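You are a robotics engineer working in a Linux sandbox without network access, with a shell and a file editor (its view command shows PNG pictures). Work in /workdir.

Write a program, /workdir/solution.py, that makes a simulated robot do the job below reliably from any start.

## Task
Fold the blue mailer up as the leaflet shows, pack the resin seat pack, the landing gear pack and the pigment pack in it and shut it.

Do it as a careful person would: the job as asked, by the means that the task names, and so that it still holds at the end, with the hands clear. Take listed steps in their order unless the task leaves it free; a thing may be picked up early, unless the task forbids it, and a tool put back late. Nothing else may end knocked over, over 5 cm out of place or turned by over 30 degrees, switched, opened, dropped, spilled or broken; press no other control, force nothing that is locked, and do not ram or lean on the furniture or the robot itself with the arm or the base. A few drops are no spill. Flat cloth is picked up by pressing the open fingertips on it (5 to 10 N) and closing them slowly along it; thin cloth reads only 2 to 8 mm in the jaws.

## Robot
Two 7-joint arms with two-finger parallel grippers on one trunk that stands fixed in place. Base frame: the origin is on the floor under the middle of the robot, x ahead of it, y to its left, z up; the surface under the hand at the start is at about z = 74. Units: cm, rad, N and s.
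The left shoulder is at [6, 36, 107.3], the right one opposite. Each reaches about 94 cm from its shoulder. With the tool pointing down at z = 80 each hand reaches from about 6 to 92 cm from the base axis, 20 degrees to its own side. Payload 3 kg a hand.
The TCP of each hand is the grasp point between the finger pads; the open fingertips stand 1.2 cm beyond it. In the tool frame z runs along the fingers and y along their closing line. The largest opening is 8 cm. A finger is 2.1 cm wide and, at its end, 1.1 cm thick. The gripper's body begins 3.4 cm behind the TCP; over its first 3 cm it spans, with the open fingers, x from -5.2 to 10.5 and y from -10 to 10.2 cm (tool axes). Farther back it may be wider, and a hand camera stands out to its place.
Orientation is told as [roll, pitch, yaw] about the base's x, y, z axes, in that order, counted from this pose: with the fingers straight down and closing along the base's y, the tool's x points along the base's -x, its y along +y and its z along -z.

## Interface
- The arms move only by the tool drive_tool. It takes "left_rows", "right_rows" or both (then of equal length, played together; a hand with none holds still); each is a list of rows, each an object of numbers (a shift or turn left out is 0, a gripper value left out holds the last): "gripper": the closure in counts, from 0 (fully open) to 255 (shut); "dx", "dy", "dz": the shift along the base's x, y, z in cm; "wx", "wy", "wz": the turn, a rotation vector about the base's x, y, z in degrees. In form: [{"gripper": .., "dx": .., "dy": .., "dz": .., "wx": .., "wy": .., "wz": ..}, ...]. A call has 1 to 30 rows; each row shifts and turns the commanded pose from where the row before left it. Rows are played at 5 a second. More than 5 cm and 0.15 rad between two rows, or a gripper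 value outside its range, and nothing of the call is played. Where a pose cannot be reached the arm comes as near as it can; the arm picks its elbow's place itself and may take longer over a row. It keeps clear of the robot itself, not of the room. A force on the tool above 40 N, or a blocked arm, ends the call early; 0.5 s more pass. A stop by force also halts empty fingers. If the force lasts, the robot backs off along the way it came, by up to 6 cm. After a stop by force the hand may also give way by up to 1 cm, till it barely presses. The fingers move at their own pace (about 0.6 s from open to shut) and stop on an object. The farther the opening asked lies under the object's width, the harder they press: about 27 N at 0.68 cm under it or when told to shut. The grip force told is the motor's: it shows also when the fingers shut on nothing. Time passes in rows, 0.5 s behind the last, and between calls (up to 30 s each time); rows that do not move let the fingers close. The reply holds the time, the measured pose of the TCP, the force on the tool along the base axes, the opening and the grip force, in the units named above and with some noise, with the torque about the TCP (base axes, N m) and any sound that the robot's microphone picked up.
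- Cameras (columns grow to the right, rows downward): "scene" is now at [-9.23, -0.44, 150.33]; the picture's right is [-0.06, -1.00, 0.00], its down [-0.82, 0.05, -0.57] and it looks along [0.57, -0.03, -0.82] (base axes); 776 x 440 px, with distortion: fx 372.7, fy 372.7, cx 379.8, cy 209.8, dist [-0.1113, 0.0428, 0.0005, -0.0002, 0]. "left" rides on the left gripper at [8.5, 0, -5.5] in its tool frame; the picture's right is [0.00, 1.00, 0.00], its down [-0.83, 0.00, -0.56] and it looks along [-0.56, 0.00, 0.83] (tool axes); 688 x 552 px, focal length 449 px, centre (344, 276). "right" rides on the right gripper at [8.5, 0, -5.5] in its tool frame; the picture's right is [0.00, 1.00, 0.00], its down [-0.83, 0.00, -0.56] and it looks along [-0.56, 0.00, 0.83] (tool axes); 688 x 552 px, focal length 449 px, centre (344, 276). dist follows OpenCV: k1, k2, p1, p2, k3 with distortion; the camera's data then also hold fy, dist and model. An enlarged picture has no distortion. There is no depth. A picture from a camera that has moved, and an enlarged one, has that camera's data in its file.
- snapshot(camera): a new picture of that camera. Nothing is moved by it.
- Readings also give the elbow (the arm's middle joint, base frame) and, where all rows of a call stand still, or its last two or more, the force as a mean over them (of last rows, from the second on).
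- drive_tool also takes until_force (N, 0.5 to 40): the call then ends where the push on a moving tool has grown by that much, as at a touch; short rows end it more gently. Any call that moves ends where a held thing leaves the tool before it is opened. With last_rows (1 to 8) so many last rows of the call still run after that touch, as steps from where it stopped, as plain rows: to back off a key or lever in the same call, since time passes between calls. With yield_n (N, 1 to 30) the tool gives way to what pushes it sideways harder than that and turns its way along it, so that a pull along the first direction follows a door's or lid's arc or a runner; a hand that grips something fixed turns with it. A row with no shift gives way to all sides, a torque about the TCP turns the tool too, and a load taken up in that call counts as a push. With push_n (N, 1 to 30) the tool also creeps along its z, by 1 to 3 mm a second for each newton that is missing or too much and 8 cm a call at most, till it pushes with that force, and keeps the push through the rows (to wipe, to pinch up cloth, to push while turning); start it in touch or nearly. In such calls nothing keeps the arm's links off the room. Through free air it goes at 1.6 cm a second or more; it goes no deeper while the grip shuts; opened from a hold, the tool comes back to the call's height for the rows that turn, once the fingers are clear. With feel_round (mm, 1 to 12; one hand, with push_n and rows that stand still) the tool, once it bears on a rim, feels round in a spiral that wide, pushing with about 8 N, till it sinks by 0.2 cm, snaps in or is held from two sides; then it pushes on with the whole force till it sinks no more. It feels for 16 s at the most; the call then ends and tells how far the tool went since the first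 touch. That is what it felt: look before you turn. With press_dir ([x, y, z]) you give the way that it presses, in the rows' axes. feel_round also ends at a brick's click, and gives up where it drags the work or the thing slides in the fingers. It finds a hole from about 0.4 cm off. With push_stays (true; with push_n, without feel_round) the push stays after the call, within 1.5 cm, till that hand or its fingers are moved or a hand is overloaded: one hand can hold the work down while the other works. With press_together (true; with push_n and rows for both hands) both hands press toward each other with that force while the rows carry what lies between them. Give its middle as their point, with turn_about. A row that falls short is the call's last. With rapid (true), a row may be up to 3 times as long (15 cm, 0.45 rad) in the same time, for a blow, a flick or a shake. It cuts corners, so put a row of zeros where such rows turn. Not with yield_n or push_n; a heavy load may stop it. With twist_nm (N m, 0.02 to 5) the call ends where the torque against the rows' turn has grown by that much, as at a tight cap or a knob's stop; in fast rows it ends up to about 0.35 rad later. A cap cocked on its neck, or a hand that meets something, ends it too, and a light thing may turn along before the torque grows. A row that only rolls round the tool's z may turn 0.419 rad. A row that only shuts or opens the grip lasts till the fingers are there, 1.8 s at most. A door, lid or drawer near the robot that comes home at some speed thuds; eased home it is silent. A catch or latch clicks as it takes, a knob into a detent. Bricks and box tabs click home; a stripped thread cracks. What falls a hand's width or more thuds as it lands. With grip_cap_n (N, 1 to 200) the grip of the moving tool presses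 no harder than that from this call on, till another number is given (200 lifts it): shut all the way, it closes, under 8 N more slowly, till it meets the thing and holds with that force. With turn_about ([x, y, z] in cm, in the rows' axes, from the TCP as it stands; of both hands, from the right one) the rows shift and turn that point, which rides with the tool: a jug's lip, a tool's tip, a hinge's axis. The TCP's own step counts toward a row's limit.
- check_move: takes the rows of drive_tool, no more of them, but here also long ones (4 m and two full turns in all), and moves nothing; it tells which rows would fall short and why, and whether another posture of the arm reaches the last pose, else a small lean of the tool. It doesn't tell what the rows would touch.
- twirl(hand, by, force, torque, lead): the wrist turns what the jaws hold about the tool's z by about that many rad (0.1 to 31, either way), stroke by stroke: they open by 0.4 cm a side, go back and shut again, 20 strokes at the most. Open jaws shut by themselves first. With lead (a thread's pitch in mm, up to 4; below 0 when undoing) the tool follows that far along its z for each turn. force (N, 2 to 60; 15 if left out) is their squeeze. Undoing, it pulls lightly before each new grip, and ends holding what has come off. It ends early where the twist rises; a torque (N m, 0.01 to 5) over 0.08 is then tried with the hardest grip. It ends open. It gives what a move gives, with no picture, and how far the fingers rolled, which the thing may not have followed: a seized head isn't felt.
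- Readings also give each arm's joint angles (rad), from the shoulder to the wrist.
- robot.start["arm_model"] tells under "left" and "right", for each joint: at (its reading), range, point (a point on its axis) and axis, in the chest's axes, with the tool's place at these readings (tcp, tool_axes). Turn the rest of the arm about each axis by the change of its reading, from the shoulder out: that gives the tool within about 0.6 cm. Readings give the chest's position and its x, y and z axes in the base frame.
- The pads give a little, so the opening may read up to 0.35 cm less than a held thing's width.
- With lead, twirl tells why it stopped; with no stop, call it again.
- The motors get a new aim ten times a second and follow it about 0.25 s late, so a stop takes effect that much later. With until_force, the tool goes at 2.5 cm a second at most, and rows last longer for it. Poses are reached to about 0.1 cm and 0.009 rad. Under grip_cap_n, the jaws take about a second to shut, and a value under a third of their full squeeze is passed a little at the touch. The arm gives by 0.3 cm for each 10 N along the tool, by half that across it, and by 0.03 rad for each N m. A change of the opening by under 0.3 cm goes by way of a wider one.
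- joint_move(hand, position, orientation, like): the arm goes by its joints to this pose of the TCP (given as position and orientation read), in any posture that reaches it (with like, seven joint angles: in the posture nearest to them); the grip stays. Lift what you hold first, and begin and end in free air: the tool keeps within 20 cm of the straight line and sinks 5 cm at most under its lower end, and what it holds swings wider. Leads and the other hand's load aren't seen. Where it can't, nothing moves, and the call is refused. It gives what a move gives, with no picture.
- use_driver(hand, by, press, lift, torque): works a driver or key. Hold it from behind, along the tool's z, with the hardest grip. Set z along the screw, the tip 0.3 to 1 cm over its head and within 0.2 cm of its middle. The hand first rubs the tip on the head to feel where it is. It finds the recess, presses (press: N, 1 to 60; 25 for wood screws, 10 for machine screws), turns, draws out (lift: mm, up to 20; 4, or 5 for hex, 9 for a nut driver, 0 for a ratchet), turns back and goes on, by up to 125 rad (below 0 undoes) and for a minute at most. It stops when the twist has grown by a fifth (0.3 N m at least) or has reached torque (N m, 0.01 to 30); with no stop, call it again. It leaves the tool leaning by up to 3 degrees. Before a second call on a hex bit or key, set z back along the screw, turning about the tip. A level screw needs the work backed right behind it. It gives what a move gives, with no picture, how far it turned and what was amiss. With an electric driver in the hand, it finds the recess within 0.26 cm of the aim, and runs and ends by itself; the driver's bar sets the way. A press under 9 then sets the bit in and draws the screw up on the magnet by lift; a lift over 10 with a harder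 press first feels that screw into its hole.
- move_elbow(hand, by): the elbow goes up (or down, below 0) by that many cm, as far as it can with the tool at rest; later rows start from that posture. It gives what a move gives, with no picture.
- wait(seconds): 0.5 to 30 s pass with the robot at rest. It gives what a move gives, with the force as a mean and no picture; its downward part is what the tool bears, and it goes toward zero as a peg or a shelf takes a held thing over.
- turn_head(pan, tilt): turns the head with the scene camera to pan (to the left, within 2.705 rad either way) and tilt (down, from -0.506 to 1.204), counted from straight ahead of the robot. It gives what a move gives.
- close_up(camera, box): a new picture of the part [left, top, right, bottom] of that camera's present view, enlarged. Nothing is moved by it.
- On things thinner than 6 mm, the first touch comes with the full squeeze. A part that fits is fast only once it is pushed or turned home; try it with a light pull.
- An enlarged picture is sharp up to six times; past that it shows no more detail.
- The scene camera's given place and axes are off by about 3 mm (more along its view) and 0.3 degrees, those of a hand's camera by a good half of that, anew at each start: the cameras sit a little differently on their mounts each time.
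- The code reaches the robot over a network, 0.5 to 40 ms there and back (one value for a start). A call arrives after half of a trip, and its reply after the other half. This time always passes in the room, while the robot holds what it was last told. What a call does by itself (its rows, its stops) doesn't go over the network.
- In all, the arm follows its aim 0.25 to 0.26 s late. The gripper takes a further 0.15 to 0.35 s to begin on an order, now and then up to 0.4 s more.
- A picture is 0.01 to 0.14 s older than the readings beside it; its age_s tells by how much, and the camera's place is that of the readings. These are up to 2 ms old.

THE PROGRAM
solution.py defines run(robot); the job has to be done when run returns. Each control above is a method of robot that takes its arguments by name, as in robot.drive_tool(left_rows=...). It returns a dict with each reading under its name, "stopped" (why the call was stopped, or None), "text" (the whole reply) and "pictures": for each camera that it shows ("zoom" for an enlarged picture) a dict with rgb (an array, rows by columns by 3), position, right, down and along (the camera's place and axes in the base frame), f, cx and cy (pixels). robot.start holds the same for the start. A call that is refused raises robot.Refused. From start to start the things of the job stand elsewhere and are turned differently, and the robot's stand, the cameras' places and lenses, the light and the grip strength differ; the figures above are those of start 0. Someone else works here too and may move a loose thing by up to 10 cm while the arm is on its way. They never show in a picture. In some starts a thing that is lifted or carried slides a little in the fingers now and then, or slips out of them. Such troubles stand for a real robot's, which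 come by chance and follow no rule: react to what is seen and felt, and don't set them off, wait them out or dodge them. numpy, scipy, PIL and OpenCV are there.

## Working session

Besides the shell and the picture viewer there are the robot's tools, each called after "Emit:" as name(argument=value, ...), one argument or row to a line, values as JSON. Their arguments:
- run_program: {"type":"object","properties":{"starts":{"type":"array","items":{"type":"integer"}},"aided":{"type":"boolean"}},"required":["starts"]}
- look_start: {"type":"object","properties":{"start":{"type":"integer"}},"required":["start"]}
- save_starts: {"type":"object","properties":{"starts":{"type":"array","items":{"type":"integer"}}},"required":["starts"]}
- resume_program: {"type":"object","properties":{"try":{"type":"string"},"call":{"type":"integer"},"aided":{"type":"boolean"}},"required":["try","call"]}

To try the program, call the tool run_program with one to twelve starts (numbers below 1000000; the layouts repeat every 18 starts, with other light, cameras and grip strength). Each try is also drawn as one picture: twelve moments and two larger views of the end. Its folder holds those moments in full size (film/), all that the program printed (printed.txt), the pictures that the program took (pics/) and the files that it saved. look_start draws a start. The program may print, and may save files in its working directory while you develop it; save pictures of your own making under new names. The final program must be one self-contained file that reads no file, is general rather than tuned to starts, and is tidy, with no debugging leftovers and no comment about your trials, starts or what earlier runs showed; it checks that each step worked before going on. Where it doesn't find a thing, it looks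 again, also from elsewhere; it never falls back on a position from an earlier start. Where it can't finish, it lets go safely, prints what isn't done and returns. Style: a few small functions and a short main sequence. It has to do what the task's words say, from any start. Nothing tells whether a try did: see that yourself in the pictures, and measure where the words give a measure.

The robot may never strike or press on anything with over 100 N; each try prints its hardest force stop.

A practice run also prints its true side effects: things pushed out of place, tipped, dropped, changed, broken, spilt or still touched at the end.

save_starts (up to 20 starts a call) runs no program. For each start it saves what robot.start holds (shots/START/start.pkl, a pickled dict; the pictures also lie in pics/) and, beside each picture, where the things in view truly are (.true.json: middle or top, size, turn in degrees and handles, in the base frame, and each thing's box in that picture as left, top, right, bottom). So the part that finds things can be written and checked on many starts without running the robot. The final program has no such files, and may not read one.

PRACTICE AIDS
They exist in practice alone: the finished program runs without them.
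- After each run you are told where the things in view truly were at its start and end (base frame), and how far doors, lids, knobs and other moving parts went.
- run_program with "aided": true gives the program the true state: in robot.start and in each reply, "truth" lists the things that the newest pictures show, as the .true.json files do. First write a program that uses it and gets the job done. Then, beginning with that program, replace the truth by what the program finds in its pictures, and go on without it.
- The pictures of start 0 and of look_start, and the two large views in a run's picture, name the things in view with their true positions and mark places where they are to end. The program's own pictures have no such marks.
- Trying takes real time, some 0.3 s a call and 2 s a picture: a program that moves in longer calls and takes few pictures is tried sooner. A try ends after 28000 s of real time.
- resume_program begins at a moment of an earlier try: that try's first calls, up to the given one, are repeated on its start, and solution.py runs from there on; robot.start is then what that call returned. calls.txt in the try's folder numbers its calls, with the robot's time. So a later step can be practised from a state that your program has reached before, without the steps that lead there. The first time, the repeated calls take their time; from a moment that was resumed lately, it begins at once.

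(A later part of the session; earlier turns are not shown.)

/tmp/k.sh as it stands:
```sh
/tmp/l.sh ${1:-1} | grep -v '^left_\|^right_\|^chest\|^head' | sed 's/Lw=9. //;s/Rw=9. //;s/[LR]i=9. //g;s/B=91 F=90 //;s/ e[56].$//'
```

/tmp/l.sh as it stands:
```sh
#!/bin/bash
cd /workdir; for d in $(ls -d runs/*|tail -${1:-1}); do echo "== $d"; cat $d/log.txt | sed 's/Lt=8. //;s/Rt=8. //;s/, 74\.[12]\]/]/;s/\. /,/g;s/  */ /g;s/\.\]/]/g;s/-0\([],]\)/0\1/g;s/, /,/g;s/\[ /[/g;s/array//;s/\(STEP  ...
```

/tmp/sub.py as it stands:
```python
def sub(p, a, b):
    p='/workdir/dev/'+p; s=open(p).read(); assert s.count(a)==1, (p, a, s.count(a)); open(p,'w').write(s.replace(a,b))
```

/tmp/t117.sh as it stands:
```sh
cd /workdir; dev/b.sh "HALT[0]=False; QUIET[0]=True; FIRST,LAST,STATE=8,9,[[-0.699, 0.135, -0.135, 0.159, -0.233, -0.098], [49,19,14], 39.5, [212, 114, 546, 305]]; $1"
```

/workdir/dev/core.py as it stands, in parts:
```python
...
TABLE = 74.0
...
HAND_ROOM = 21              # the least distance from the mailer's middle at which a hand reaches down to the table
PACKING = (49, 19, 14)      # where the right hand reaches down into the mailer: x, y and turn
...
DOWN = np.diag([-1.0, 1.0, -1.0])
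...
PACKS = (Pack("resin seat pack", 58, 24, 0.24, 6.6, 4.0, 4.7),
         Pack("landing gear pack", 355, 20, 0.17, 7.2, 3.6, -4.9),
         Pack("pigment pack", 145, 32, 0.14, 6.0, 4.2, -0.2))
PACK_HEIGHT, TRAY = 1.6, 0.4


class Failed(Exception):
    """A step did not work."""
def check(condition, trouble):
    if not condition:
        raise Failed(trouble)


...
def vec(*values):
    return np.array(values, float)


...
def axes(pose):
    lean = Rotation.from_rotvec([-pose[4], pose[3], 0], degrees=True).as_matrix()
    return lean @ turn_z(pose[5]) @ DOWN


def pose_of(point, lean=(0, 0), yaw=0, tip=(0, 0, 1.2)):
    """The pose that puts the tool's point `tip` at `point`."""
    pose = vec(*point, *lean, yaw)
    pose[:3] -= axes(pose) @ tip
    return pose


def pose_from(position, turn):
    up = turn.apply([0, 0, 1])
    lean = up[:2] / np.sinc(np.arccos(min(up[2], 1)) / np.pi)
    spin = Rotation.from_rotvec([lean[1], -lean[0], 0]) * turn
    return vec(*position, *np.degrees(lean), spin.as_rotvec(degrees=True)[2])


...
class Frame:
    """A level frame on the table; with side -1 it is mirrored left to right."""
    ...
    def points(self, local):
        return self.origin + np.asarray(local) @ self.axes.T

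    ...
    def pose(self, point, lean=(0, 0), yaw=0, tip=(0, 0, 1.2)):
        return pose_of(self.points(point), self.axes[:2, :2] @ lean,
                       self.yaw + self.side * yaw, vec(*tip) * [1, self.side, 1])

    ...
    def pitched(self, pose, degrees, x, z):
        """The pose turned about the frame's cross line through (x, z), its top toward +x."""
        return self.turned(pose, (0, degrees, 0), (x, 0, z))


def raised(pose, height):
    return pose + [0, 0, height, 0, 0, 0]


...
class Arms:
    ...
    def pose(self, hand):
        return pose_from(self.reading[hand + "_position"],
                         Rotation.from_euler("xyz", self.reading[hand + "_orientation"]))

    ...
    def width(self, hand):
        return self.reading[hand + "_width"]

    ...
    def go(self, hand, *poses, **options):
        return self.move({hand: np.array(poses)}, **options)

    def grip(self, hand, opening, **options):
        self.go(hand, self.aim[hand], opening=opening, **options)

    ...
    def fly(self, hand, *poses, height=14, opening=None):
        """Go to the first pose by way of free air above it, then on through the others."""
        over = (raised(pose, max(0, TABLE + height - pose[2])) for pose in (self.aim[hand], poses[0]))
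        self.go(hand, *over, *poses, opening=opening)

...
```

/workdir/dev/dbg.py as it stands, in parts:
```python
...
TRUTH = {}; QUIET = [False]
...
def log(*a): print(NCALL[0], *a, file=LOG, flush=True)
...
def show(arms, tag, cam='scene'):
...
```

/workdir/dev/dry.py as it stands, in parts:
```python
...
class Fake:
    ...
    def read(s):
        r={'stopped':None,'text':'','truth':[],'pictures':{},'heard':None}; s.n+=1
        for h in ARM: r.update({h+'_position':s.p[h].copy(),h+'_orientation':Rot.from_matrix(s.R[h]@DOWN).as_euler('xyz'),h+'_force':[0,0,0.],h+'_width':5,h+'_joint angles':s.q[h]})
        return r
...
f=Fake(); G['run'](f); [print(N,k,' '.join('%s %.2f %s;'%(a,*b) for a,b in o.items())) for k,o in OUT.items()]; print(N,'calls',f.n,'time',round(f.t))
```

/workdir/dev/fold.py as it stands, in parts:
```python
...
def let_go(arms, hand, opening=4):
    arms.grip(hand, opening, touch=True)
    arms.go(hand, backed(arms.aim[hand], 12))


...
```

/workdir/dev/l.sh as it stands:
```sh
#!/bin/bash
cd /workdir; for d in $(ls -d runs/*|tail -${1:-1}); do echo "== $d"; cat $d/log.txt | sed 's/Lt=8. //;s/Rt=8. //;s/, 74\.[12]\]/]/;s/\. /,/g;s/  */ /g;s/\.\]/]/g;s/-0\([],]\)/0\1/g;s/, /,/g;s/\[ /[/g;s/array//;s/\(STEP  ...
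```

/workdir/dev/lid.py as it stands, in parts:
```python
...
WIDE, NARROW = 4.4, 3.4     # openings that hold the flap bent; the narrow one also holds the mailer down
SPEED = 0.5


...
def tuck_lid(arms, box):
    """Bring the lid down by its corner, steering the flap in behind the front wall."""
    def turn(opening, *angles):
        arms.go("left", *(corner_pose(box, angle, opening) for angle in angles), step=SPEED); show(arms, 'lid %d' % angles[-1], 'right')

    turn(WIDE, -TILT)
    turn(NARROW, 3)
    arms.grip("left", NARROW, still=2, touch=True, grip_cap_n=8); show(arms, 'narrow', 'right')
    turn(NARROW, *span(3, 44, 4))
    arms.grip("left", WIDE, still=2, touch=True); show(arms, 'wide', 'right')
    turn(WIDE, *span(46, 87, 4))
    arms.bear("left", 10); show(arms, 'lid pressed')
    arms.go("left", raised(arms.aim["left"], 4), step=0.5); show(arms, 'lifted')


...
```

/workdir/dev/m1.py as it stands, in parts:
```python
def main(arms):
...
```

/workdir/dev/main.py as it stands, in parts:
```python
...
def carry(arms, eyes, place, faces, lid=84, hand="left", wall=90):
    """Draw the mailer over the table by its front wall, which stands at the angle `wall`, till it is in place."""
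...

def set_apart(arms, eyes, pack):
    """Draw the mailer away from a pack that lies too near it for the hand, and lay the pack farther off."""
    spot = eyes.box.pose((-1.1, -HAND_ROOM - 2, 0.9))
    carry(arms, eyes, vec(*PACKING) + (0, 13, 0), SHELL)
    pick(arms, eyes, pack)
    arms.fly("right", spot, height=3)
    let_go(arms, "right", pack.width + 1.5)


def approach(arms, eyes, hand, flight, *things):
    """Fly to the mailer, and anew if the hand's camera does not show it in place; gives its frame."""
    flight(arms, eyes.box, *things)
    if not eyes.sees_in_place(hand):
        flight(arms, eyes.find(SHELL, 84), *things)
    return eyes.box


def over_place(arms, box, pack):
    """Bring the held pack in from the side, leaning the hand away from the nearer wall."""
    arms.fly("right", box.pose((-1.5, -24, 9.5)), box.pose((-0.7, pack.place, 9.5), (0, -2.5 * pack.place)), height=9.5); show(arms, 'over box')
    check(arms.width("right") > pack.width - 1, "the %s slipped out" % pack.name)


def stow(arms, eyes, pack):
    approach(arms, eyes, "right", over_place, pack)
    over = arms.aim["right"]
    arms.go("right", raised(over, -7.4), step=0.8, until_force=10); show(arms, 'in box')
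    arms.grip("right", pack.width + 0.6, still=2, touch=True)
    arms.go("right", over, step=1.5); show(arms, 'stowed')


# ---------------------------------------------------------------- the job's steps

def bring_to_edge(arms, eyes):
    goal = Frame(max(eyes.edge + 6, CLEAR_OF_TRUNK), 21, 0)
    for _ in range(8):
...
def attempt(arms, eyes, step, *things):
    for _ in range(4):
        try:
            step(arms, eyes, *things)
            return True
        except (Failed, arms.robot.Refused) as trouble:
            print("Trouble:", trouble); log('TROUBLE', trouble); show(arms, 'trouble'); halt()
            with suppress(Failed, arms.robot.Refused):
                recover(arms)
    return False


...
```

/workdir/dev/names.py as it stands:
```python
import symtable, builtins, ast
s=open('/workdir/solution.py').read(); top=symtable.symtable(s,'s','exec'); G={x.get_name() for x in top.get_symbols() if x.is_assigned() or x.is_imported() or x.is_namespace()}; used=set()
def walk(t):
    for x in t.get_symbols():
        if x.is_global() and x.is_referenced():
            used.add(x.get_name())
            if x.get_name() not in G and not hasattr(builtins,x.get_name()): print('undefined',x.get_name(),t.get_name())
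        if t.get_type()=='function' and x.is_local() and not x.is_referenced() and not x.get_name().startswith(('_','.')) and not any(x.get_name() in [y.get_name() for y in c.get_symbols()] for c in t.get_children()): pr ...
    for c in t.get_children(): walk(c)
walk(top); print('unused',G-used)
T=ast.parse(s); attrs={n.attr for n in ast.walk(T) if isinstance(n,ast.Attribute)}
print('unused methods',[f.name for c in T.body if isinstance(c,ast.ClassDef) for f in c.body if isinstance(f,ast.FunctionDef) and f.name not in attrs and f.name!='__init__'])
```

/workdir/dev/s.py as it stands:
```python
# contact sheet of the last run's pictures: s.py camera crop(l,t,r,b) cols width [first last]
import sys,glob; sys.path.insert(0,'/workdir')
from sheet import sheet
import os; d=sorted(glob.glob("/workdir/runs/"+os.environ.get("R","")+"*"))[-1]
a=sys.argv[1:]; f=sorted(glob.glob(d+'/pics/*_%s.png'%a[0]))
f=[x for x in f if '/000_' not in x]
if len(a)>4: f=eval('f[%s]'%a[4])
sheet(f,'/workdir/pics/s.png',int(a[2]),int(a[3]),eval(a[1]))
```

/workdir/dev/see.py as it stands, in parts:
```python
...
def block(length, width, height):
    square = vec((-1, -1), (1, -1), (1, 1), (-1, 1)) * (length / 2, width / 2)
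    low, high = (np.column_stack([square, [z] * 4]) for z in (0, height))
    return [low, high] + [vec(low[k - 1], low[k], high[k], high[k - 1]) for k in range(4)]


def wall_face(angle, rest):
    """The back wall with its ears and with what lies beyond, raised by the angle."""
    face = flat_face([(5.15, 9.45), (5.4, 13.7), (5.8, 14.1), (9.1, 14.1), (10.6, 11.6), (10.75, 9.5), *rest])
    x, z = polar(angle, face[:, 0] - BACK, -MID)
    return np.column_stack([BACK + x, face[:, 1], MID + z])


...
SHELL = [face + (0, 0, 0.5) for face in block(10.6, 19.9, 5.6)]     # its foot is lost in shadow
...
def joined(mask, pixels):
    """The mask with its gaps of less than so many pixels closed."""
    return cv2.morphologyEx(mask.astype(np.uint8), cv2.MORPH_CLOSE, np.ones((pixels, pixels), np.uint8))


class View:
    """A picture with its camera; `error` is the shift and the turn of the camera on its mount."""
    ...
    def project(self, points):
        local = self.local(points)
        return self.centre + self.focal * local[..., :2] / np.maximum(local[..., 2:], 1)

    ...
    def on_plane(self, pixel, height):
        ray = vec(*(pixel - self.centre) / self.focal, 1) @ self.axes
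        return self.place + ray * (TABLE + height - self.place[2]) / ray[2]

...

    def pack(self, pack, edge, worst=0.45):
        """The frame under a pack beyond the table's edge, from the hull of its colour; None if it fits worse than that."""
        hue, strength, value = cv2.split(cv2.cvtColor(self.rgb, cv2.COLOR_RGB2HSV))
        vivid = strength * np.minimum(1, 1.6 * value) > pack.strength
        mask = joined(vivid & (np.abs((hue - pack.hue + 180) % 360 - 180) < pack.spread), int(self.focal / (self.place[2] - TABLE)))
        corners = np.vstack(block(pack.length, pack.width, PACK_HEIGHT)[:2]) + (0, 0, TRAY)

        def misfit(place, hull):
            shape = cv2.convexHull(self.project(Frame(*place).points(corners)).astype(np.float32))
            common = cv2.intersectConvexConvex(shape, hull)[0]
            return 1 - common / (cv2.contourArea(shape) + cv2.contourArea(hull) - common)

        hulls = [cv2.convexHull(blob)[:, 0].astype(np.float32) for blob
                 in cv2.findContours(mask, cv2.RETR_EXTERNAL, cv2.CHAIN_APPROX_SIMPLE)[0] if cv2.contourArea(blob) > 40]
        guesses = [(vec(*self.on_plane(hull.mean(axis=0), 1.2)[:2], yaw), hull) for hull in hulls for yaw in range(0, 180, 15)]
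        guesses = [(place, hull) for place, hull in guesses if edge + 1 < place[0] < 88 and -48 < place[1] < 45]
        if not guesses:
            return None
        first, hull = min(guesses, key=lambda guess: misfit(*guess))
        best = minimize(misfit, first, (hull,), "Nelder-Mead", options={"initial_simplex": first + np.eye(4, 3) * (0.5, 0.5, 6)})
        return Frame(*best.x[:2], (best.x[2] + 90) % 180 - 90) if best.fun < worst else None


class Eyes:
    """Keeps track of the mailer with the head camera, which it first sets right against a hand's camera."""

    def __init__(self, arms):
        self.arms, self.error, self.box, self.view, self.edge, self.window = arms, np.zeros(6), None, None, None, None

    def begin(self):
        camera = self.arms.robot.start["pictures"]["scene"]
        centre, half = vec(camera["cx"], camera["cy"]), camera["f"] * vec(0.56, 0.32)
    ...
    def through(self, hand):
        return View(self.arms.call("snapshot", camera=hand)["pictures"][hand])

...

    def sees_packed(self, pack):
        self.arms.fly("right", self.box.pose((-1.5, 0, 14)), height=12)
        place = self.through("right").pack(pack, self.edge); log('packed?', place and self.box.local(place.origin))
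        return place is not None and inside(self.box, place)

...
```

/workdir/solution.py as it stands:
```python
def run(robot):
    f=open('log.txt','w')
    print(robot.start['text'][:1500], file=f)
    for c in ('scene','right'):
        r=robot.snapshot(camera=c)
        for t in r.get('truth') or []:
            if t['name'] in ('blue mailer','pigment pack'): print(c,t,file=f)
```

```bash
cd /workdir; python3 - <<'EOF'
exec(open('/tmp/sub.py').read())
s=open('/workdir/dev/see.py').read()
a=s.index('    def pack(self, pack, edge'); b=s.index('class Eyes')
s=s[:a]+'''    def hulls(self, pack):
        """The hulls of the patches that have the pack's colour."""
        hue, strength, value = cv2.split(cv2.cvtColor(self.rgb, cv2.COLOR_RGB2HSV))
        vivid = strength * np.minimum(1, 1.6 * value) > pack.strength
        coloured = vivid & (np.abs((hue - pack.hue + 180) % 360 - 180) < pack.spread)
        mask = joined(coloured, int(self.focal / (self.place[2] - TABLE)))
        return [cv2.convexHull(blob)[:, 0].astype(np.float32) for blob
                in cv2.findContours(mask, cv2.RETR_EXTERNAL, cv2.CHAIN_APPROX_SIMPLE)[0] if cv2.contourArea(blob) > 40]

    def misfit(self, corners, hull):
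        shape = cv2.convexHull(self.project(corners).astype(np.float32))
        common = cv2.intersectConvexConvex(shape, hull)[0]
        return 1 - common / (cv2.contourArea(shape) + cv2.contourArea(hull) - common)

    def pack(self, pack, edge, worst=0.45):
        """The frame under a pack beyond the table's edge; None if it fits worse than that."""
        def misfit(place, hull):
            return self.misfit(Frame(*place).points(pack_corners(pack)), hull)

        guesses = [(vec(*self.on_plane(hull.mean(axis=0), 1.2)[:2], yaw), hull)
                   for hull in self.hulls(pack) for yaw in range(0, 180, 15)]
        guesses = [(place, hull) for place, hull in guesses if edge + 1 < place[0] < 88 and -48 < place[1] < 45]
        if not guesses:
            return None
        first, hull = min(guesses, key=lambda guess: misfit(*guess))
        simplex = first + np.eye(4, 3) * (0.5, 0.5, 6)
        best = minimize(misfit, first, (hull,), "Nelder-Mead", options={"initial_simplex": simplex})
        return Frame(*best.x[:2], (best.x[2] + 90) % 180 - 90) if best.fun < worst else None


'''+s[b:]
open('/workdir/dev/see.py','w').write(s)
sub('see.py','''def wall_face(''','''def pack_corners(pack):
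    return np.vstack(block(pack.length, pack.width, PACK_HEIGHT)[:2]) + (0, 0, TRAY)


def wall_face(''')
sub('see.py','''    def sees_packed(self, pack):''','''    def sees_held(self, pack):
        """Whether the pack still sits in the right hand as it was taken."""
        view, hand = self.through("right"), self.arms.aim["right"]
        corners = hand[:3] + (pack_corners(pack) - pose_of(PACK_GRIP)[:3]) @ DOWN @ axes(hand).T; log('held?', [round(view.misfit(corners, hull), 2) for hull in view.hulls(pack)])
        return any(view.misfit(corners, hull) < 0.4 for hull in view.hulls(pack))

    def sees_packed(self, pack):''')
sub('core.py','''PACK_HEIGHT, TRAY = 1.6, 0.4
''','''PACK_HEIGHT, TRAY = 1.6, 0.4
PACK_GRIP = (-1.1, 0, 0.85)     # off the middle, so that the hand stays clear of the lid
''')
EOF
cat dev/core.py dev/see.py > /tmp/cs.py; cat > /tmp/a.py <<'EOF'
import json
from PIL import Image
exec(open('/tmp/cs.py').read())
def load(f):
    j=json.load(open(f[:-4]+'.json')); j['rgb']=np.array(Image.open(f).convert('RGB')); return j
v=View(load('/workdir/runs/123_start117/pics/326_right.png'))
hand=pose_from([48.31,18.57,84.74],Rotation.from_euler('xyz',[-.007,.007,.251]))
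W=lambda c: hand[:3]+c@DOWN@axes(hand).T
for pack in PACKS:
    c=pack_corners(pack)-pose_of(PACK_GRIP)[:3]
    print(pack.name,[round(v.misfit(W(c),h),2) for h in v.hulls(pack)])
    for dz in (0,.4,.8):
        o=[]
        for t in (-60,-30,0,10,20,30,45,60,90):
            piv=np.array([0,0,-.6]); m=(c-piv-[0,0,dz])@Rotation.from_euler('y',t,degrees=True).as_matrix().T+piv
            h=cv2.convexHull(np.clip(v.project(W(m)),0,(687,551)).astype(np.float32))
            o.append('%d:%.2f(%.1f)'%(t,v.misfit(W(c),h),-m[:,2].min()-1.2))
        print('  dz',dz,*o)
EOF
python3 /tmp/a.py
```

```text
resin seat pack [1.0, 1.0, 1.0, 1.0]
  dz 0 -60:0.19(1.8) -30:0.11(1.4) 0:0.05(0.4) 10:0.17(1.2) 20:0.34(1.9) 30:0.52(2.5) 45:0.53(3.3) 60:0.33(3.7) 90:0.30(3.8)
  dz 0.4 -60:0.21(2.0) -30:0.13(1.8) 0:0.15(0.8) 10:0.24(1.6) 20:0.32(2.3) 30:0.49(2.9) 45:0.54(3.5) 60:0.33(3.9) 90:0.32(3.8)
  dz 0.8 -60:0.23(2.2) -30:0.16(2.1) 0:0.27(1.2) 10:0.36(2.0) 20:0.44(2.6) 30:0.50(3.2) 45:0.57(3.8) 60:0.39(4.1) 90:0.36(3.8)
landing gear pack [0.99]
  dz 0 -60:0.21(2.1) -30:0.13(1.6) 0:0.06(0.4) 10:0.17(1.3) 20:0.35(2.0) 30:0.54(2.7) 45:0.55(3.5) 60:0.35(4.0) 90:0.30(4.1)
  dz 0.4 -60:0.22(2.3) -30:0.15(1.9) 0:0.14(0.8) 10:0.22(1.6) 20:0.33(2.4) 30:0.50(3.0) 45:0.57(3.7) 60:0.36(4.2) 90:0.32(4.1)
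  dz 0.8 -60:0.24(2.5) -30:0.18(2.3) 0:0.26(1.2) 10:0.35(2.0) 20:0.41(2.7) 30:0.47(3.4) 45:0.58(4.0) 60:0.37(4.4) 90:0.35(4.1)
pigment pack [0.8, 0.47]
  dz 0 -60:0.18(1.6) -30:0.09(1.3) 0:0.02(0.4) 10:0.16(1.1) 20:0.33(1.8) 30:0.50(2.4) 45:0.50(3.0) 60:0.30(3.5) 90:0.30(3.5)
  dz 0.4 -60:0.19(1.8) -30:0.10(1.6) 0:0.16(0.8) 10:0.25(1.5) 20:0.34(2.2) 30:0.47(2.7) 45:0.52(3.3) 60:0.34(3.7) 90:0.35(3.5)
  dz 0.8 -60:0.21(2.0) -30:0.13(2.0) 0:0.28(1.2) 10:0.38(1.9) 20:0.47(2.5) 30:0.54(3.1) 45:0.55(3.6) 60:0.43(3.9) 90:0.40(3.5)
```

```bash
cd /workdir; python3 - <<'EOF'
exec(open('/tmp/sub.py').read())
s=open('/workdir/dev/see.py').read()
a=s.index('    def sees_held'); b=s.index('    def sees_packed')
s=s[:a]+s[b:]
a=s.index('    def misfit(self'); b=s.index('        guesses = [(vec(')
s=s[:a]+'''    def pack(self, pack, edge, worst=0.45):
        """The frame under a pack beyond the table's edge; None if it fits worse than that."""
        corners = np.vstack(block(pack.length, pack.width, PACK_HEIGHT)[:2]) + (0, 0, TRAY)

        def misfit(place, hull):
            shape = cv2.convexHull(self.project(Frame(*place).points(corners)).astype(np.float32))
            common = cv2.intersectConvexConvex(shape, hull)[0]
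            return 1 - common / (cv2.contourArea(shape) + cv2.contourArea(hull) - common)

'''+s[b:]
a=s.index('def pack_corners'); b=s.index('def wall_face')
s=s[:a]+s[b:]
open('/workdir/dev/see.py','w').write(s)
sub('core.py','''PACK_GRIP = (-1.1, 0, 0.85)     # off the middle, so that the hand stays clear of the lid
''','')
s=open('/workdir/dev/main.py').read()
a=s.index('def set_apart'); b=s.index('def approach')
s=s[:a]+'''def lay_down(arms, box):
    """Set the held pack on the table beside the mailer, at a slant, so that it lies flat even if it hung."""
    spot = box.pose((-1.1, -HAND_ROOM - 2, 0.9))
    arms.fly("right", spot + (5, 0, 5.5, 0, 0, 0), height=12)
    arms.go("right", spot, step=0.8, until_force=15, touch=True); show(arms, 'laid')
    let_go(arms, "right", arms.width("right") + 1.5)


def set_apart(arms, eyes, pack):
    """Draw the mailer away from a pack that lies too near it for the hand, and lay the pack farther off."""
    box = eyes.box
    carry(arms, eyes, vec(*PACKING) + (0, 13, 0), SHELL)
    pick(arms, eyes, pack)
    lay_down(arms, box)


'''+s[b:]
a=s.index('def over_place'); b=s.index('# ---------------------------------------------------------------- the job')
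s=s[:a]+'''def over_place(arms, box, pack):
    """Bring the held pack in from the side, leaning the hand away from the nearer wall."""
    arms.fly("right", box.pose((-1.5, -24, 12)), box.pose((-0.7, pack.place, 12), (0, -2.5 * pack.place)), height=12); show(arms, 'over box')
    check(arms.width("right") > pack.width - 1, "the %s slipped out" % pack.name)


def stow(arms, eyes, pack):
    box = approach(arms, eyes, "right", over_place, pack)
    over = arms.aim["right"]
    arms.go("right", raised(over, -9.9), step=0.8, until_force=10, touch=True); show(arms, 'in box')
    if arms.aim["right"][2] > over[2] - 8.8:
        lay_down(arms, box)
        raise Failed("the %s met something on its way in" % pack.name)
    arms.grip("right", pack.width + 0.6, still=2, touch=True)
    arms.go("right", over, step=1.5); show(arms, 'stowed')


'''+s[b:]
s=s.replace("    for _ in range(4):\n        try:","    for _ in range(5):\n        try:")
open('/workdir/dev/main.py','w').write(s)
EOF
cat >> dev/dbg.py <<'EOF'
HANG = [0]
_pick = pick
def pick(arms, eyes, pack):
    """test only: after the first pick, turn the pack in the fingers by leaning on the table"""
    _pick(arms, eyes, pack)
    if HANG[0]:
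        t, HANG[0] = HANG[0], 0
        p = arms.aim['right']; f = Frame(*p[:2], p[5])
        # let go, lean the hand, grip again, come upright: the pack then hangs by that angle
        arms.grip('right', pack.width + 1, touch=True)
        q = f.pitched(raised(p, 0.3), -t, 0, 1.6)
        arms.go('right', q, step=1); arms.grip('right', 0, still=2, touch=True)
        arms.go('right', raised(q, 7), raised(p, 9), step=1.5); show(arms, 'hung'); log(TRUTH.get(pack.name))
EOF
sed -i 's/FIRST,LAST,STATE=8,9/FIRST,LAST,STATE=8,9/' /tmp/t117.sh; C=0 python3 dev/dry.py 3 2>&1 | tail -5; sed -n 1,40p dev/dry.py
```

```text
Traceback (most recent call last):
  File "/workdir/dev/dry.py", line 14, in <module>
    Frame=G['Frame']; BOX=[Frame(*T['blue mailer']['centre'][:2],(T['blue mailer']['yaw']+180)%180-90)]
          ~^^^^^^^^^
KeyError: 'Frame'
"""dry run of solution.py: hand-hand, arm-arm, table and joint clearances per source line. dry.py layout..."""
import sys,os,pickle,traceback,json; sys.path.insert(0,'/workdir/dev'); os.chdir('/tmp')
from chk import *
from scipy.spatial.transform import Rotation as Rot
EDGES=[29.6,44,44,29.6,48,46,39,29.6,49,39,41,46,33,39.3,39,48,47,42]
LEAF=[(73.3,18,74.4,-25),(90,2,88,-40),(90,15,91.5,-28),(70,18,60,-24),(95.6,25,92,-20),(89,10.5,88,-32),(86,9,86,-35),(80,12,68,-31),(93,33,93,-11),(87,16,84.5,-26),(90,16,86,-28),(88,11,89,-33),(78,8,76,-36),(84,13,83,-30),(73,11,71,-32),(92,22,87,-22),(85,8,90,-35),(86,18,82,-23)]
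N=int(sys.argv[1]); EDGE=EDGES[N]; LF=LEAF[N]
SRC=open('/workdir/solution.py').read()
for a in sys.argv[2:]:
    a,b=a.split('=>'); assert a in SRC,a; SRC=SRC.replace(a,b)
G={}; exec(compile(SRC,'solution.py','exec'),G)
S=pickle.load(open('/workdir/shots/%d/start.pkl'%N,'rb'))
T={t['name']:t for t in json.load(open('/workdir/shots/%d/pics/000_scene.true.json'%N))['things']}
Frame=G['Frame']; BOX=[Frame(*T['blue mailer']['centre'][:2],(T['blue mailer']['yaw']+180)%180-90)]
OUT={}
class Fake:
    class Refused(Exception): pass
    start=S
    def __init__(s):
        s.p={h:np.array(S[h+'_position'],float) for h in ARM}; s.R={h:Rot.from_euler('xyz',S[h+'_orientation']).as_matrix()@DOWN for h in ARM}; s.w={h:8. for h in ARM}; s.q={h:np.array(S[h+'_joint angles']) for h in ARM}; s.t=0; s.n=0
    def read(s):
        r={'stopped':None,'text':'','truth':[],'pictures':{},'heard':None}; s.n+=1
        for h in ARM: r.update({h+'_position':s.p[h].copy(),h+'_orientation':Rot.from_matrix(s.R[h]@DOWN).as_euler('xyz'),h+'_force':[0,0,0.],h+'_width':5,h+'_joint angles':s.q[h]})
        return r
    def drive_tool(s,left_rows=None,right_rows=None,**k):
        rows={'left':left_rows,'right':right_rows}; n=len(left_rows or right_rows); bad={}; s.t+=n*.2+.5
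        transit=any(x.name in('fly','rise','park') for x in traceback.extract_stack())
        def note(k,v,lim,txt):
            if v<lim and v<bad.get(k,(99,))[0]: bad[k]=(v,txt)
        for i in range(n):
            for h,rs in rows.items():
                if not rs: continue
                r=rs[i]; d=A(*[r.get(c,0) for c in('dx','dy','dz')]); w=A(*[r.get(c,0) for c in('wx','wy','wz')])
                assert np.linalg.norm(d)<=5 and np.linalg.norm(w)<=8.59,(d,w)
                s.p[h]=s.p[h]+d; s.R[h]=Rot.from_rotvec(w,degrees=True).as_matrix()@s.R[h]
                if 'gripper' in r: s.w[h]=8*(1-r['gripper']/255)
                s.q[h],e=ARM[h].ik(s.p[h],s.R[h],s.q[h],10,float(os.environ.get('C',.03))); m=ARM[h].margin(s.q[h])
                note(h[0]+'j',m.min()-(e>.3)*e,.22,'j%d'%(m.argmin()+1))
                if not transit: note(h[0]+'sing',abs(s.q[h][5]),.22,''); note(h[0]+'str',s.q[h][3],.75,'')
                if h=='right': note('elbow',ARM[h].fk(s.q[h])[2][3][1]+48,3,'')
```

```bash
cd /workdir; python3 - <<'EOF'
exec(open('/tmp/sub.py').read())
sub('dbg.py',"q = f.pitched(raised(p, 0.3), -t, 0, 1.6)","q = f.pitched(f.pose((2.6, 0, 0.9)), t, 2.6, 1.5)")
EOF
/tmp/t117.sh "HANG[0]=45"; C=0 python3 dev/dry.py 3 2>&1 | tail -5
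```

```text
    step(arms, eyes, *things)
    ~~~~^^^^^^^^^^^^^^^^^^^^^
  File "solution.py", line 944, in put_in
    place = eyes.view.pack(pack, eyes.edge, 0.55)
TypeError: pack_in() takes 2 positional arguments but 4 were given
```

Emit:
resume_program(
  try="111_start117",
  call=269,
  aided=true,
)

```text
start 117: the program ran to its end; ended at 707 s after 77 calls; force stops 0; side effects: none; picture: runs/124_start117/film.png
truly, at the start (base frame, cm): blue mailer middle [60.5, 18.5, 74.1], turned -117.0 degrees; resin seat pack middle [52.2, -32.2, 75.2], turned 144.0 degrees; blue mailer inside top [60.9, 18.3, 74.3], turned -117.0 degrees; landing gear pack middle [56.1, -26.2, 75.2], turned 147.0 degrees; pigment pack middle [60.0, -20.1, 75.2], turned 150.0 degrees; blue mailer front wall middle [53.4, 22.1, 74.1], turned to 0.0 degrees (shut 90.0, open 0.0); blue mailer back wall middle [67.7, 14.8, 74.1], turned to -0.0 degrees (shut 90.0, open 0.0); blue mailer right outer wall middle [54.7, 7.1, 74.1], turned to -0.0 degrees (shut 90.0, open 0.0); spares tray middle [56.1, -26.2, 74.4], turned 147.0 degrees; blue mailer right front ear middle [48.2, 11.6, 74.1], turned to -0.0 degrees (shut 90.0, open 0.0); blue mailer right back ear middle [62.2, 4.4, 74.1], turned to 0.0 degrees (shut 90.0, open 0.0); blue mailer right wall top middle [53.3, 4.3, 74.1], turned to -0.0 degrees (shut 90.0, open 0.0); blue mailer left outer wall middle [66.3, 29.8, 74.1], turned to -0.0 degrees (shut 90.0, open 0.0); blue mailer right inner wall middle [51.8, 1.4, 74.1], turned to -0.0 degrees (shut 90.0, open 0.0); blue mailer left front ear middle [58.8, 32.5, 74.1], turned to -0.0 degrees (shut 90.0, open 0.0); blue mailer lid middle [74.7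, 11.2, 74.1], turned to -0.0 degrees (shut 90.0, open 0.0)
truly, at the end (base frame, cm): blue mailer middle [48.7, 19.0, 74.1], turned -76.0 degrees; resin seat pack middle [47.7, 23.6, 75.1], turned -165.0 degrees; blue mailer inside top [49.1, 19.1, 74.3], turned -76.0 degrees; landing gear pack middle [50.2, 14.3, 75.1], turned -166.0 degrees; pigment pack middle [48.5, 18.6, 75.1], turned -165.0 degrees; blue mailer lid middle [55.1, 20.6, 84.9], turned to -1.4 degrees (shut 90.0, open 0.0); blue mailer tuck flap middle [56.1, 20.8, 92.3], turned to 0.7 degrees (shut 90.0, open 0.0); blue mailer front wall middle [43.7, 17.7, 77.0], turned to 89.8 degrees (shut 90.0, open 0.0); blue mailer left wall top middle [46.4, 28.2, 80.0], turned to 86.1 degrees (shut 90.0, open 0.0); blue mailer right wall top middle [51.1, 9.7, 80.0], turned to 86.6 degrees (shut 90.0, open 0.0); blue mailer back wall middle [54.1, 20.3, 77.0], turned to 83.3 degrees (shut 90.0, open 0.0); blue mailer left lid wing middle [52.4, 31.0, 84.9], turned to -0.0 degrees (shut 90.0, open 0.0); blue mailer right lid wing middle [57.8, 10.1, 84.9], turned to -1.0 degrees (shut 90.0, open 0.0); blue mailer left inner wall middle [46.5, 27.8, 77.2], turned to 93.2 degrees (shut 90.0, open 0.0); blue mailer right inner wall middle [51.0, 10.1, 77.2], turned to 92.6 degrees (shut 90.0, open 0.0); blue mailer left front ear middle [43.6, 27.5, 76.9], turned to 89.4 degrees (shut 90.0, open 0.0)
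truly, parts that move: blue mailer front wall turns from 90 (shut) to 0 (open) degrees: 0 at the start, 0 to 89.8 on the way, 89.8 at the end; blue mailer back wall turns from 90 (shut) to 0 (open) degrees: -0 at the start, -0 to 83.3 on the way, 83.3 at the end; blue mailer right outer wall turns from 90 (shut) to 0 (open) degrees: -0 at the start, -0 to 89.5 on the way, 89.5 at the end; blue mailer right front ear turns from 90 (shut) to 0 (open) degrees: -0 at the start, -0 to 89.5 on the way, 89.5 at the end; blue mailer right back ear turns from 90 (shut) to 0 (open) degrees: 0 at the start, 0 to 89.4 on the way, 89.4 at the end; blue mailer right wall top turns from 90 (shut) to 0 (open) degrees: -0 at the start, -0 to 86.6 on the way, 86.6 at the end; blue mailer left outer wall turns from 90 (shut) to 0 (open) degrees: -0 at the start, -0 to 89.5 on the way, 89.5 at the end; blue mailer right inner wall turns from 90 (shut) to 0 (open) degrees: -0 at the start, -0 to 92.6 on the way, 92.6 at the end
Trouble: the pigment pack met something on its way in
Trouble: the pigment pack slipped out
The mailer is folded, packed and shut.
```

```bash
/tmp/k.sh
```

```text
== runs/124_start117
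0 STEP pack the pigment pack 
1 find 0 [48.99 18.91 14.04] 0.72 ('err',([0.09,-0.09,0.04]))
4 pack 9 True [60.05 -20.11 -29.95] [60.24 -20.14 -26.3 ] ('err',([0.05,-0.01,0.05]))
6 pack 3.5 True [60.09 -20.13 -29.92] [60.05 -20.11 -29.95] ('err',([0.09,-0.03,0.08]))
11 picked | | [48.9,19.0] -76.0 0 w 3.97 4.11
18 hung | | [48.9,19.0] -76.0 0 w 3.97 4.11
18 {'name': 'pigment pack','centre': [58.4,-19.2,83.1],'size': [6.0,4.2,1.6],'yaw': 150.0,'tilt': 45,'foot_top_z': [80.4,85.8]}
20 over box | B=83 F=90 | [48.9,19.0] -76.0 0 w 3.97 4.11
21 in place? [-0.08 0.01 0.01] 0.9908675799086758
22 stopped in row 13 (right hand): the force on the tool changed by as much as was asked; the [-0.7 0,0.3] [-0.2 0.1 -0.5]
24 in box | B=83 F=90 | [48.7,19.0] -76.0 0 w 3.97 4.11
27 laid | B=83 F=90 | [48.7,19.0] -76.0 0 FR [2,0,6] w 3.97 4.16
29 TROUBLE the pigment pack met something on its way in
30 trouble | B=83 F=90 | [48.7,19.0] -76.0 0 w 3.97 5.64
36 find 0 [48.76 18.96 14.53] 0.72 ('err',([0.06,-0.04,0.53]))
39 pack 9 True [52.47 -3.99 14.66] [52.34 -4.12 13.07] ('err',([0.37,0.21,0.66]))
41 pack 3.5 True [51.85 -9.8 15.14] [52.47 -3.99 14.66] ('err',([0.05,0.3 ,-0.86]))
43 pack 9 True [52.23 -9.87 16.85] [51.85 -9.8 15.14] ('err',([0.43,0.23,0.85]))
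45 pack 3.5 True [52.07 -9.97 15.11] [52.23 -9.87 16.85] ('err',([0.27,0.13,-0.89]))
48 picked | B=83 F=90 | [48.7,19.0] -76.0 0 w 5.49 4.10
49 stopped in row 8 (right hand): the held thing left the tool; the commanded pose is now the [-0.4 1.8 -1.4] [-0.2 1.5 0.6]
52 over box | B=83 F=90 | [48.7,19.0] -76.0 0 w 5.49 0.00
52 TROUBLE the pigment pack slipped out
53 trouble | B=83 F=90 | [48.7,19.0] -76.0 0 w 5.49 0.00
59 find 0 [48.77 18.91 14.51] 0.72 ('err',([0.07,-0.09,0.51]))
62 pack 9 True [49.58 -9.38 30.09] [49.19 -9.63 25.81] ('err',([0.48,0.32,0.09]))
64 pack 3.5 True [49.86 -9.33 28.9 ] [49.58 -9.38 30.09] ('err',([0.76,0.37,-1.1 ]))
67 picked | B=83 F=90 | [48.7,19.0] -76.0 0 w 6.98 4.09
69 over box | B=83 F=90 | [48.7,19.0] -76.0 0 w 6.98 4.09
70 in place? [-0.05 0.03 -0.14] 0.9911111111111112
72 in box | B=83 F=90 | [48.7,19.0] -76.0 0 w 6.98 4.09
75 stowed | B=83 F=90 | [48.7,19.0] -76.0 0 w 6.98 4.79
77 packed? [0.09 -0.22 0,]
```

```bash
cd /workdir; python3 - <<'EOF'
exec(open('/tmp/sub.py').read())
sub('lid.py','SPEED = 0.5\n','')
sub('lid.py','step=SPEED','step=0.5')
EOF
grep -n "pack_in\|Eyes'\]\|E\.\w* *=" dev/dry.py | cut -c1-220; sed -n '60,98p' dev/dry.py | cut -c1-240
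```

```text
72:E=G['Eyes']; PACKED=set(); EY=[]
77:def pack_in(s,pack): return BOX[0] if pack.name in PACKED else Frame(*T[pack.name]['centre'][:2],(T[pack.name]['yaw']+90)%180-90)
78:E.sees_card=lambda s,*p:abs(p[0][1])==19; E.begin=begin; E.find=find; E.lid_angle=lambda s:66; E.look=lambda s:V()
80:    pack=pack_in
82:E.through=lambda s,h:V()
            bad={k:v for k,v in bad.items() if not(k.endswith('card') and v[0]>.2)}
            for k,v in bad.items():
                o=OUT.setdefault('/'.join(x.name for x in f[-2:]),{})
                if k not in o or v[0]<o[k][0]: o[k]=(v[0],v[1]+'@%d'%f[-1].lineno)
        return s.read()
    def joint_move(s,hand,position,orientation,like=None):
        s.p[hand]=np.array(position); s.R[hand]=Rot.from_euler('xyz',orientation).as_matrix()@DOWN; s.q[hand],_=ARM[hand].ik(s.p[hand],s.R[hand],like,40,.03); s.t+=2; return s.read()
    def wait(s,seconds): s.t+=seconds; return s.read()
    def __getattr__(s,n): return lambda **k: s.read()
def bear(s,h,n): s.go(h,G['raised'](s.aim[h],-.3)); s.clicks+=1
G['Arms'].bear=bear
G['Arms'].pinch=lambda s,h,t,a,b,**k: s.grip(h,(a+b)/2)
E=G['Eyes']; PACKED=set(); EY=[]
def begin(s):
    EY.append(s); s.edge=EDGE; s.box=BOX[0]; s.arms.clear()
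    for p in s.calibration_poses(): s.arms.fly('left',p)
def find(s,*a): s.arms.clear(); s.view=V(); BOX[0]=s.box; return s.box
def pack_in(s,pack): return BOX[0] if pack.name in PACKED else Frame(*T[pack.name]['centre'][:2],(T[pack.name]['yaw']+90)%180-90)
E.sees_card=lambda s,*p:abs(p[0][1])==19; E.begin=begin; E.find=find; E.lid_angle=lambda s:66; E.look=lambda s:V()
class V:
    pack=pack_in
    def gaps(s,p): return [1,1,-1]
E.through=lambda s,h:V()
ANG={}; CL=[cloud(ANG)]
exec(open('/workdir/dev/states.py').read())
def show(arms,tag,*a):
    if os.environ.get('ELB'): print('%s:e%d;'%(tag,ARM['left'].fk(f.q['left'])[2][3][1]),end='')
    if tag=='stowed': PACKED.add(G['PACKS'][len(PACKED)].name)
    if tag=='slid': BOX[0]=EY[0].box
    if STATES.get(tag): ANG.update(STATES[tag].pop(0)); CL[0]=cloud(ANG)
G['show']=show; G['SHOW'][0]=False
_c=G['let_go']
def lg(arms,hand,*a):
    f=sys._getframe(1)
    if f.f_code.co_name=='carry': BOX[0]=f.f_locals['goal']
    _c(arms,hand,*a)
G['let_go']=lg
G['log']=lambda *a:None; G['print']=lambda *a:None if 'is folded' in a[0] else print(*a)
f=Fake(); G['run'](f); [print(N,k,' '.join('%s %.2f %s;'%(a,*b) for a,b in o.items())) for k,o in OUT.items()]; print(N,'calls',f.n,'time',round(f.t))
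```

```bash
cd /workdir; python3 dev/final.py; python3 dev/names.py; cp solution.py old/v125.py; wc solution.py; awk 'length>130' solution.py
```

```text
unused local points search
unused local edge pack
unused local self calibration_poses
unused local box fold_back_ear
unused local frame tips
unused local gap tips
unused local height tips
unused local places play
unused local arms lambda
unused {'run'}
unused methods []
 1035  5494 46358 solution.py
```

Emit:
run_program(
  starts=[124,125,126,127,128,129,130,131,132,133,134,135],
)

```text
start 124: the program ran to its end; ended at 855 s after 391 calls; force stops 0; side effects: none; picture: runs/125_start124/film.png
truly, at the start (base frame, cm): blue mailer middle [64.8, 13.0, 74.1], turned -53.0 degrees; resin seat pack middle [60.7, -15.0, 75.2], turned 65.0 degrees; blue mailer inside top [65.1, 13.3, 74.3], turned -53.0 degrees; landing gear pack middle [67.3, -17.7, 75.2], turned 68.0 degrees; pigment pack middle [74.0, -20.4, 75.2], turned 71.0 degrees; spares tray middle [67.3, -17.7, 74.4], turned 68.0 degrees; blue mailer left back ear middle [64.1, 27.2, 74.1], turned to 0.0 degrees (shut 90.0, open 0.0); blue mailer left outer wall middle [57.1, 23.3, 74.1], turned to -0.0 degrees (shut 90.0, open 0.0); blue mailer left wall top middle [55.2, 25.9, 74.1], turned to -0.0 degrees (shut 90.0, open 0.0); blue mailer left inner wall middle [53.3, 28.4, 74.1], turned to -0.0 degrees (shut 90.0, open 0.0); blue mailer right front ear middle [65.4, -1.1, 74.1], turned to -0.0 degrees (shut 90.0, open 0.0); blue mailer left lid wing middle [71.1, 31.3, 74.1], turned to 0.0 degrees (shut 90.0, open 0.0); blue mailer back wall middle [71.2, 17.9, 74.1], turned to -0.0 degrees (shut 90.0, open 0.0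); blue mailer left front ear middle [51.4, 17.7, 74.1], turned to -0.0 degrees (shut 90.0, open 0.0); blue mailer lid middle [77.5, 22.6, 74.1], turned to -0.0 degrees (shut 90.0, open 0.0); blue mailer front wall middle [58.3, 8.3, 74.1], turned to 0.0 degrees (shut 90.0, open 0.0)
truly, at the end (base frame, cm): blue mailer middle [52.1, 30.0, 74.1], turned -97.0 degrees; blue mailer left wall top middle [53.3, 39.4, 80.0], turned to 79.8 degrees (shut 90.0, open 0.0); blue mailer left outer wall middle [53.3, 39.7, 77.1], turned to 89.6 degrees (shut 90.0, open 0.0); blue mailer left inner wall middle [53.2, 39.0, 77.3], turned to 99.4 degrees (shut 90.0, open 0.0); blue mailer lid middle [52.1, 30.0, 79.7], turned to 91.4 degrees (shut 90.0, open 0.0); blue mailer front wall middle [46.9, 30.6, 77.0], turned to 89.0 degrees (shut 90.0, open 0.0); blue mailer tuck flap middle [47.2, 30.6, 76.9], turned to 88.2 degrees (shut 90.0, open 0.0); blue mailer back wall middle [57.1, 29.3, 77.1], turned to 91.3 degrees (shut 90.0, open 0.0); spares tray middle [67.3, -17.7, 74.4], turned 68.0 degrees; blue mailer right wall top middle [50.9, 20.5, 80.0], turned to 82.9 degrees (shut 90.0, open 0.0); blue mailer right lid wing middle [51.1, 21.5, 77.6], turned to 94.8 degrees (shut 90.0, open 0.0); blue mailer right inner wall middle [50.9, 20.9, 77.2], turned to 96.3 degrees (shut 90.0, open 0.0); blue mailer right outer wall middle [50.8, 20.2, 77.1], turned to 89.6 degrees (shut 90.0, open 0.0)
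truly, parts that move: blue mailer left back ear turns from 90 (shut) to 0 (open) degrees: 0 at the start, -31.2 to 172 on the way, 89.5 at the end; blue mailer left outer wall turns from 90 (shut) to 0 (open) degrees: -0 at the start, -0 to 90.4 on the way, 89.6 at the end; blue mailer left wall top turns from 90 (shut) to 0 (open) degrees: -0 at the start, -0 to 89.6 on the way, 79.8 at the end; blue mailer left inner wall turns from 90 (shut) to 0 (open) degrees: -0 at the start, -0 to 110 on the way, 99.4 at the end; blue mailer right front ear turns from 90 (shut) to 0 (open) degrees: -0 at the start, -27.9 to 172 on the way, 89.4 at the end; blue mailer left lid wing turns from 90 (shut) to 0 (open) degrees: 0 at the start, -2.6 to 172 on the way, 95.3 at the end; blue mailer back wall turns from 90 (shut) to 0 (open) degrees: -0 at the start, -0.2 to 148.9 on the way, 91.3 at the end; blue mailer left front ear turns from 90 (shut) to 0 (open) degrees: -0 at the start, -27.9 to 172 on the way, 89.5 at the end
The mailer is folded, packed and shut.

start 125: the program ran to its end; ended at 891 s after 403 calls; force stops 0; side effects: none; picture: runs/125_start125/film.png
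truly, at the start (base frame, cm): blue mailer middle [59.2, 12.9, 74.1], turned -61.0 degrees; resin seat pack middle [59.9, -29.9, 75.2], turned 139.0 degrees; blue mailer inside top [59.6, 13.1, 74.3], turned -61.0 degrees; landing gear pack middle [64.3, -24.3, 75.2], turned 142.0 degrees; pigment pack middle [68.8, -18.6, 75.2], turned 145.0 degrees; blue mailer left front ear middle [46.7, 19.4, 74.1], turned to -0.0 degrees (shut 90.0, open 0.0); blue mailer left outer wall middle [53.1, 24.0, 74.1], turned to -0.0 degrees (shut 90.0, open 0.0); blue mailer left wall top middle [51.6, 26.9, 74.1], turned to -0.0 degrees (shut 90.0, open 0.0); blue mailer left inner wall middle [50.1, 29.6, 74.1], turned to -0.0 degrees (shut 90.0, open 0.0); blue mailer front wall middle [52.2, 9.0, 74.1], turned to 0.0 degrees (shut 90.0, open 0.0); blue mailer left back ear middle [60.5, 27.0, 74.1], turned to 0.0 degrees (shut 90.0, open 0.0); blue mailer back wall middle [66.3, 16.7, 74.1], turned to -0.0 degrees (shut 90.0, open 0.0); blue mailer left lid wing middle [68.1, 30.0, 74.1], turned to 0.0 degrees (shut 90.0, open 0.0); spares tray middle [64.3, -24.3, 74.4], turned 142.0 degrees; blue mailer right front ear middle [57.9, -1.2, 74.1], turned to -0.0 degrees (shut 90.0, open 0.0); blue mailer lid middle [73.2, 20.5, 74.1], turned to -0.0 degrees (shut 90.0, open 0.0)
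truly, at the end (base frame, cm): blue mailer middle [47.6, 30.0, 74.1], turned -97.0 degrees; blue mailer left wall top middle [48.7, 39.4, 80.0], turned to 81.9 degrees (shut 90.0, open 0.0); blue mailer left outer wall middle [48.8, 39.7, 77.1], turned to 89.6 degrees (shut 90.0, open 0.0); blue mailer left inner wall middle [48.7, 39.0, 77.2], turned to 97.3 degrees (shut 90.0, open 0.0); blue mailer lid middle [47.6, 30.0, 79.7], turned to 91.3 degrees (shut 90.0, open 0.0); blue mailer front wall middle [42.4, 30.6, 77.0], turned to 89.0 degrees (shut 90.0, open 0.0); blue mailer tuck flap middle [42.7, 30.6, 76.9], turned to 88.2 degrees (shut 90.0, open 0.0); blue mailer back wall middle [52.6, 29.3, 77.1], turned to 91.3 degrees (shut 90.0, open 0.0); spares tray middle [64.3, -24.3, 74.4], turned 142.0 degrees; blue mailer right wall top middle [46.4, 20.5, 80.0], turned to 80.4 degrees (shut 90.0, open 0.0); blue mailer right lid wing middle [46.6, 21.5, 77.6], turned to 94.2 degrees (shut 90.0, open 0.0); blue mailer right inner wall middle [46.5, 20.9, 77.2], turned to 98.8 degrees (shut 90.0, open 0.0); blue mailer right outer wall middle [46.4, 20.2, 77.1], turned to 89.6 degrees (shut 90.0, open 0.0)
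truly, parts that move: blue mailer left front ear turns from 90 (shut) to 0 (open) degrees: -0 at the start, -14.5 to 172 on the way, 89.5 at the end; blue mailer left outer wall turns from 90 (shut) to 0 (open) degrees: -0 at the start, -0.1 to 90.4 on the way, 89.6 at the end; blue mailer left wall top turns from 90 (shut) to 0 (open) degrees: -0 at the start, -0 to 92.1 on the way, 81.9 at the end; blue mailer left inner wall turns from 90 (shut) to 0 (open) degrees: -0 at the start, -0 to 107.9 on the way, 97.3 at the end; blue mailer front wall turns from 90 (shut) to 0 (open) degrees: 0 at the start, -9.6 to 141.8 on the way, 89 at the end; blue mailer left back ear turns from 90 (shut) to 0 (open) degrees: 0 at the start, -35.2 to 172 on the way, 89.5 at the end; blue mailer back wall turns from 90 (shut) to 0 (open) degrees: -0 at the start, -0.2 to 149.9 on the way, 91.3 at the end; blue mailer left lid wing turns from 90 (shut) to 0 (open) degrees: 0 at the start, -3.9 to 172 on the way, 94.7 at the end
The mailer is folded, packed and shut.

start 126: the program ran to its end; ended at 856 s after 387 calls; force stops 0; side effects: none; picture: runs/125_start126/film.png
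truly, at the start (base frame, cm): blue mailer middle [44.9, 16.3, 74.1], turned -112.0 degrees; resin seat pack middle [46.3, -14.7, 75.2], turned -36.0 degrees; blue mailer inside top [45.2, 16.2, 74.3], turned -112.0 degrees; landing gear pack middle [42.4, -20.7, 75.2], turned -33.0 degrees; pigment pack middle [38.5, -26.7, 75.2], turned -30.0 degrees; blue mailer left back ear middle [56.6, 24.2, 74.1], turned to 0.0 degrees (shut 90.0, open 0.0); blue mailer back wall middle [52.3, 13.3, 74.1], turned to -0.0 degrees (shut 90.0, open 0.0); blue mailer left lid wing middle [63.7, 20.4, 74.1], turned to 0.0 degrees (shut 90.0, open 0.0); blue mailer left outer wall middle [49.6, 28.1, 74.1], turned to -0.0 degrees (shut 90.0, open 0.0); blue mailer lid middle [59.7, 10.3, 74.1], turned to -0.0 degrees (shut 90.0, open 0.0); blue mailer left wall top middle [50.8, 31.1, 74.1], turned to -0.0 degrees (shut 90.0, open 0.0); blue mailer left inner wall middle [52.0, 34.0, 74.1], turned to -0.0 degrees (shut 90.0, open 0.0); blue mailer left front ear middle [41.9, 30.2, 74.1], turned to -0.0 degrees (shut 90.0, open 0.0); blue mailer tuck flap middle [66.6, 7.5, 74.1], turned to -0.0 degrees (shut 90.0, open 0.0); blue mailer front wall middle [37.4, 19.3, 74.1], turned to 0.0 degrees (shut 90.0, open 0.0); blue mailer right back ear middle [47.8, 2.5, 74.1], turned to 0.0 degrees (shut 90.0, open 0.0)
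truly, at the end (base frame, cm): blue mailer middle [47.3, 29.8, 74.1], turned -96.0 degrees; blue mailer left wall top middle [48.4, 39.3, 80.0], turned to 86.1 degrees (shut 90.0, open 0.0); blue mailer left outer wall middle [48.4, 39.6, 77.1], turned to 89.5 degrees (shut 90.0, open 0.0); blue mailer left inner wall middle [48.3, 38.9, 77.2], turned to 93.2 degrees (shut 90.0, open 0.0); spares tray middle [42.4, -20.7, 74.4], turned -33.0 degrees; blue mailer lid middle [47.4, 29.8, 79.7], turned to 91.4 degrees (shut 90.0, open 0.0); blue mailer back wall middle [52.4, 29.3, 77.1], turned to 91.3 degrees (shut 90.0, open 0.0); blue mailer front wall middle [42.2, 30.4, 77.0], turned to 89.0 degrees (shut 90.0, open 0.0); blue mailer tuck flap middle [42.5, 30.3, 76.9], turned to 88.2 degrees (shut 90.0, open 0.0); blue mailer right wall top middle [46.3, 20.3, 80.0], turned to 80.9 degrees (shut 90.0, open 0.0); blue mailer right lid wing middle [46.5, 21.3, 77.6], turned to 95.7 degrees (shut 90.0, open 0.0); blue mailer right inner wall middle [46.4, 20.7, 77.2], turned to 98.3 degrees (shut 90.0, open 0.0); blue mailer right outer wall middle [46.3, 20.0, 77.1], turned to 89.6 degrees (shut 90.0, open 0.0)
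truly, parts that move: blue mailer left back ear turns from 90 (shut) to 0 (open) degrees: 0 at the start, -35.3 to 171.9 on the way, 89.5 at the end; blue mailer back wall turns from 90 (shut) to 0 (open) degrees: -0 at the start, -1.2 to 149.9 on the way, 91.3 at the end; blue mailer left lid wing turns from 90 (shut) to 0 (open) degrees: 0 at the start, -4.1 to 172 on the way, 93.6 at the end; blue mailer left outer wall turns from 90 (shut) to 0 (open) degrees: -0 at the start, -0.1 to 90.4 on the way, 89.5 at the end; blue mailer lid turns from 90 (shut) to 0 (open) degrees: -0 at the start, -11.3 to 91.4 on the way, 91.4 at the end; blue mailer left wall top turns from 90 (shut) to 0 (open) degrees: -0 at the start, -0 to 92 on the way, 86.1 at the end; blue mailer left inner wall turns from 90 (shut) to 0 (open) degrees: -0 at the start, -0 to 103.7 on the way, 93.2 at the end; blue mailer left front ear turns from 90 (shut) to 0 (open) degrees: -0 at the start, -27.9 to 172 on the way, 89.5 at the end
The mailer is folded, packed and shut.

start 127: the program ran to its end; ended at 861 s after 391 calls; force stops 0; side effects: none; picture: runs/125_start127/film.png
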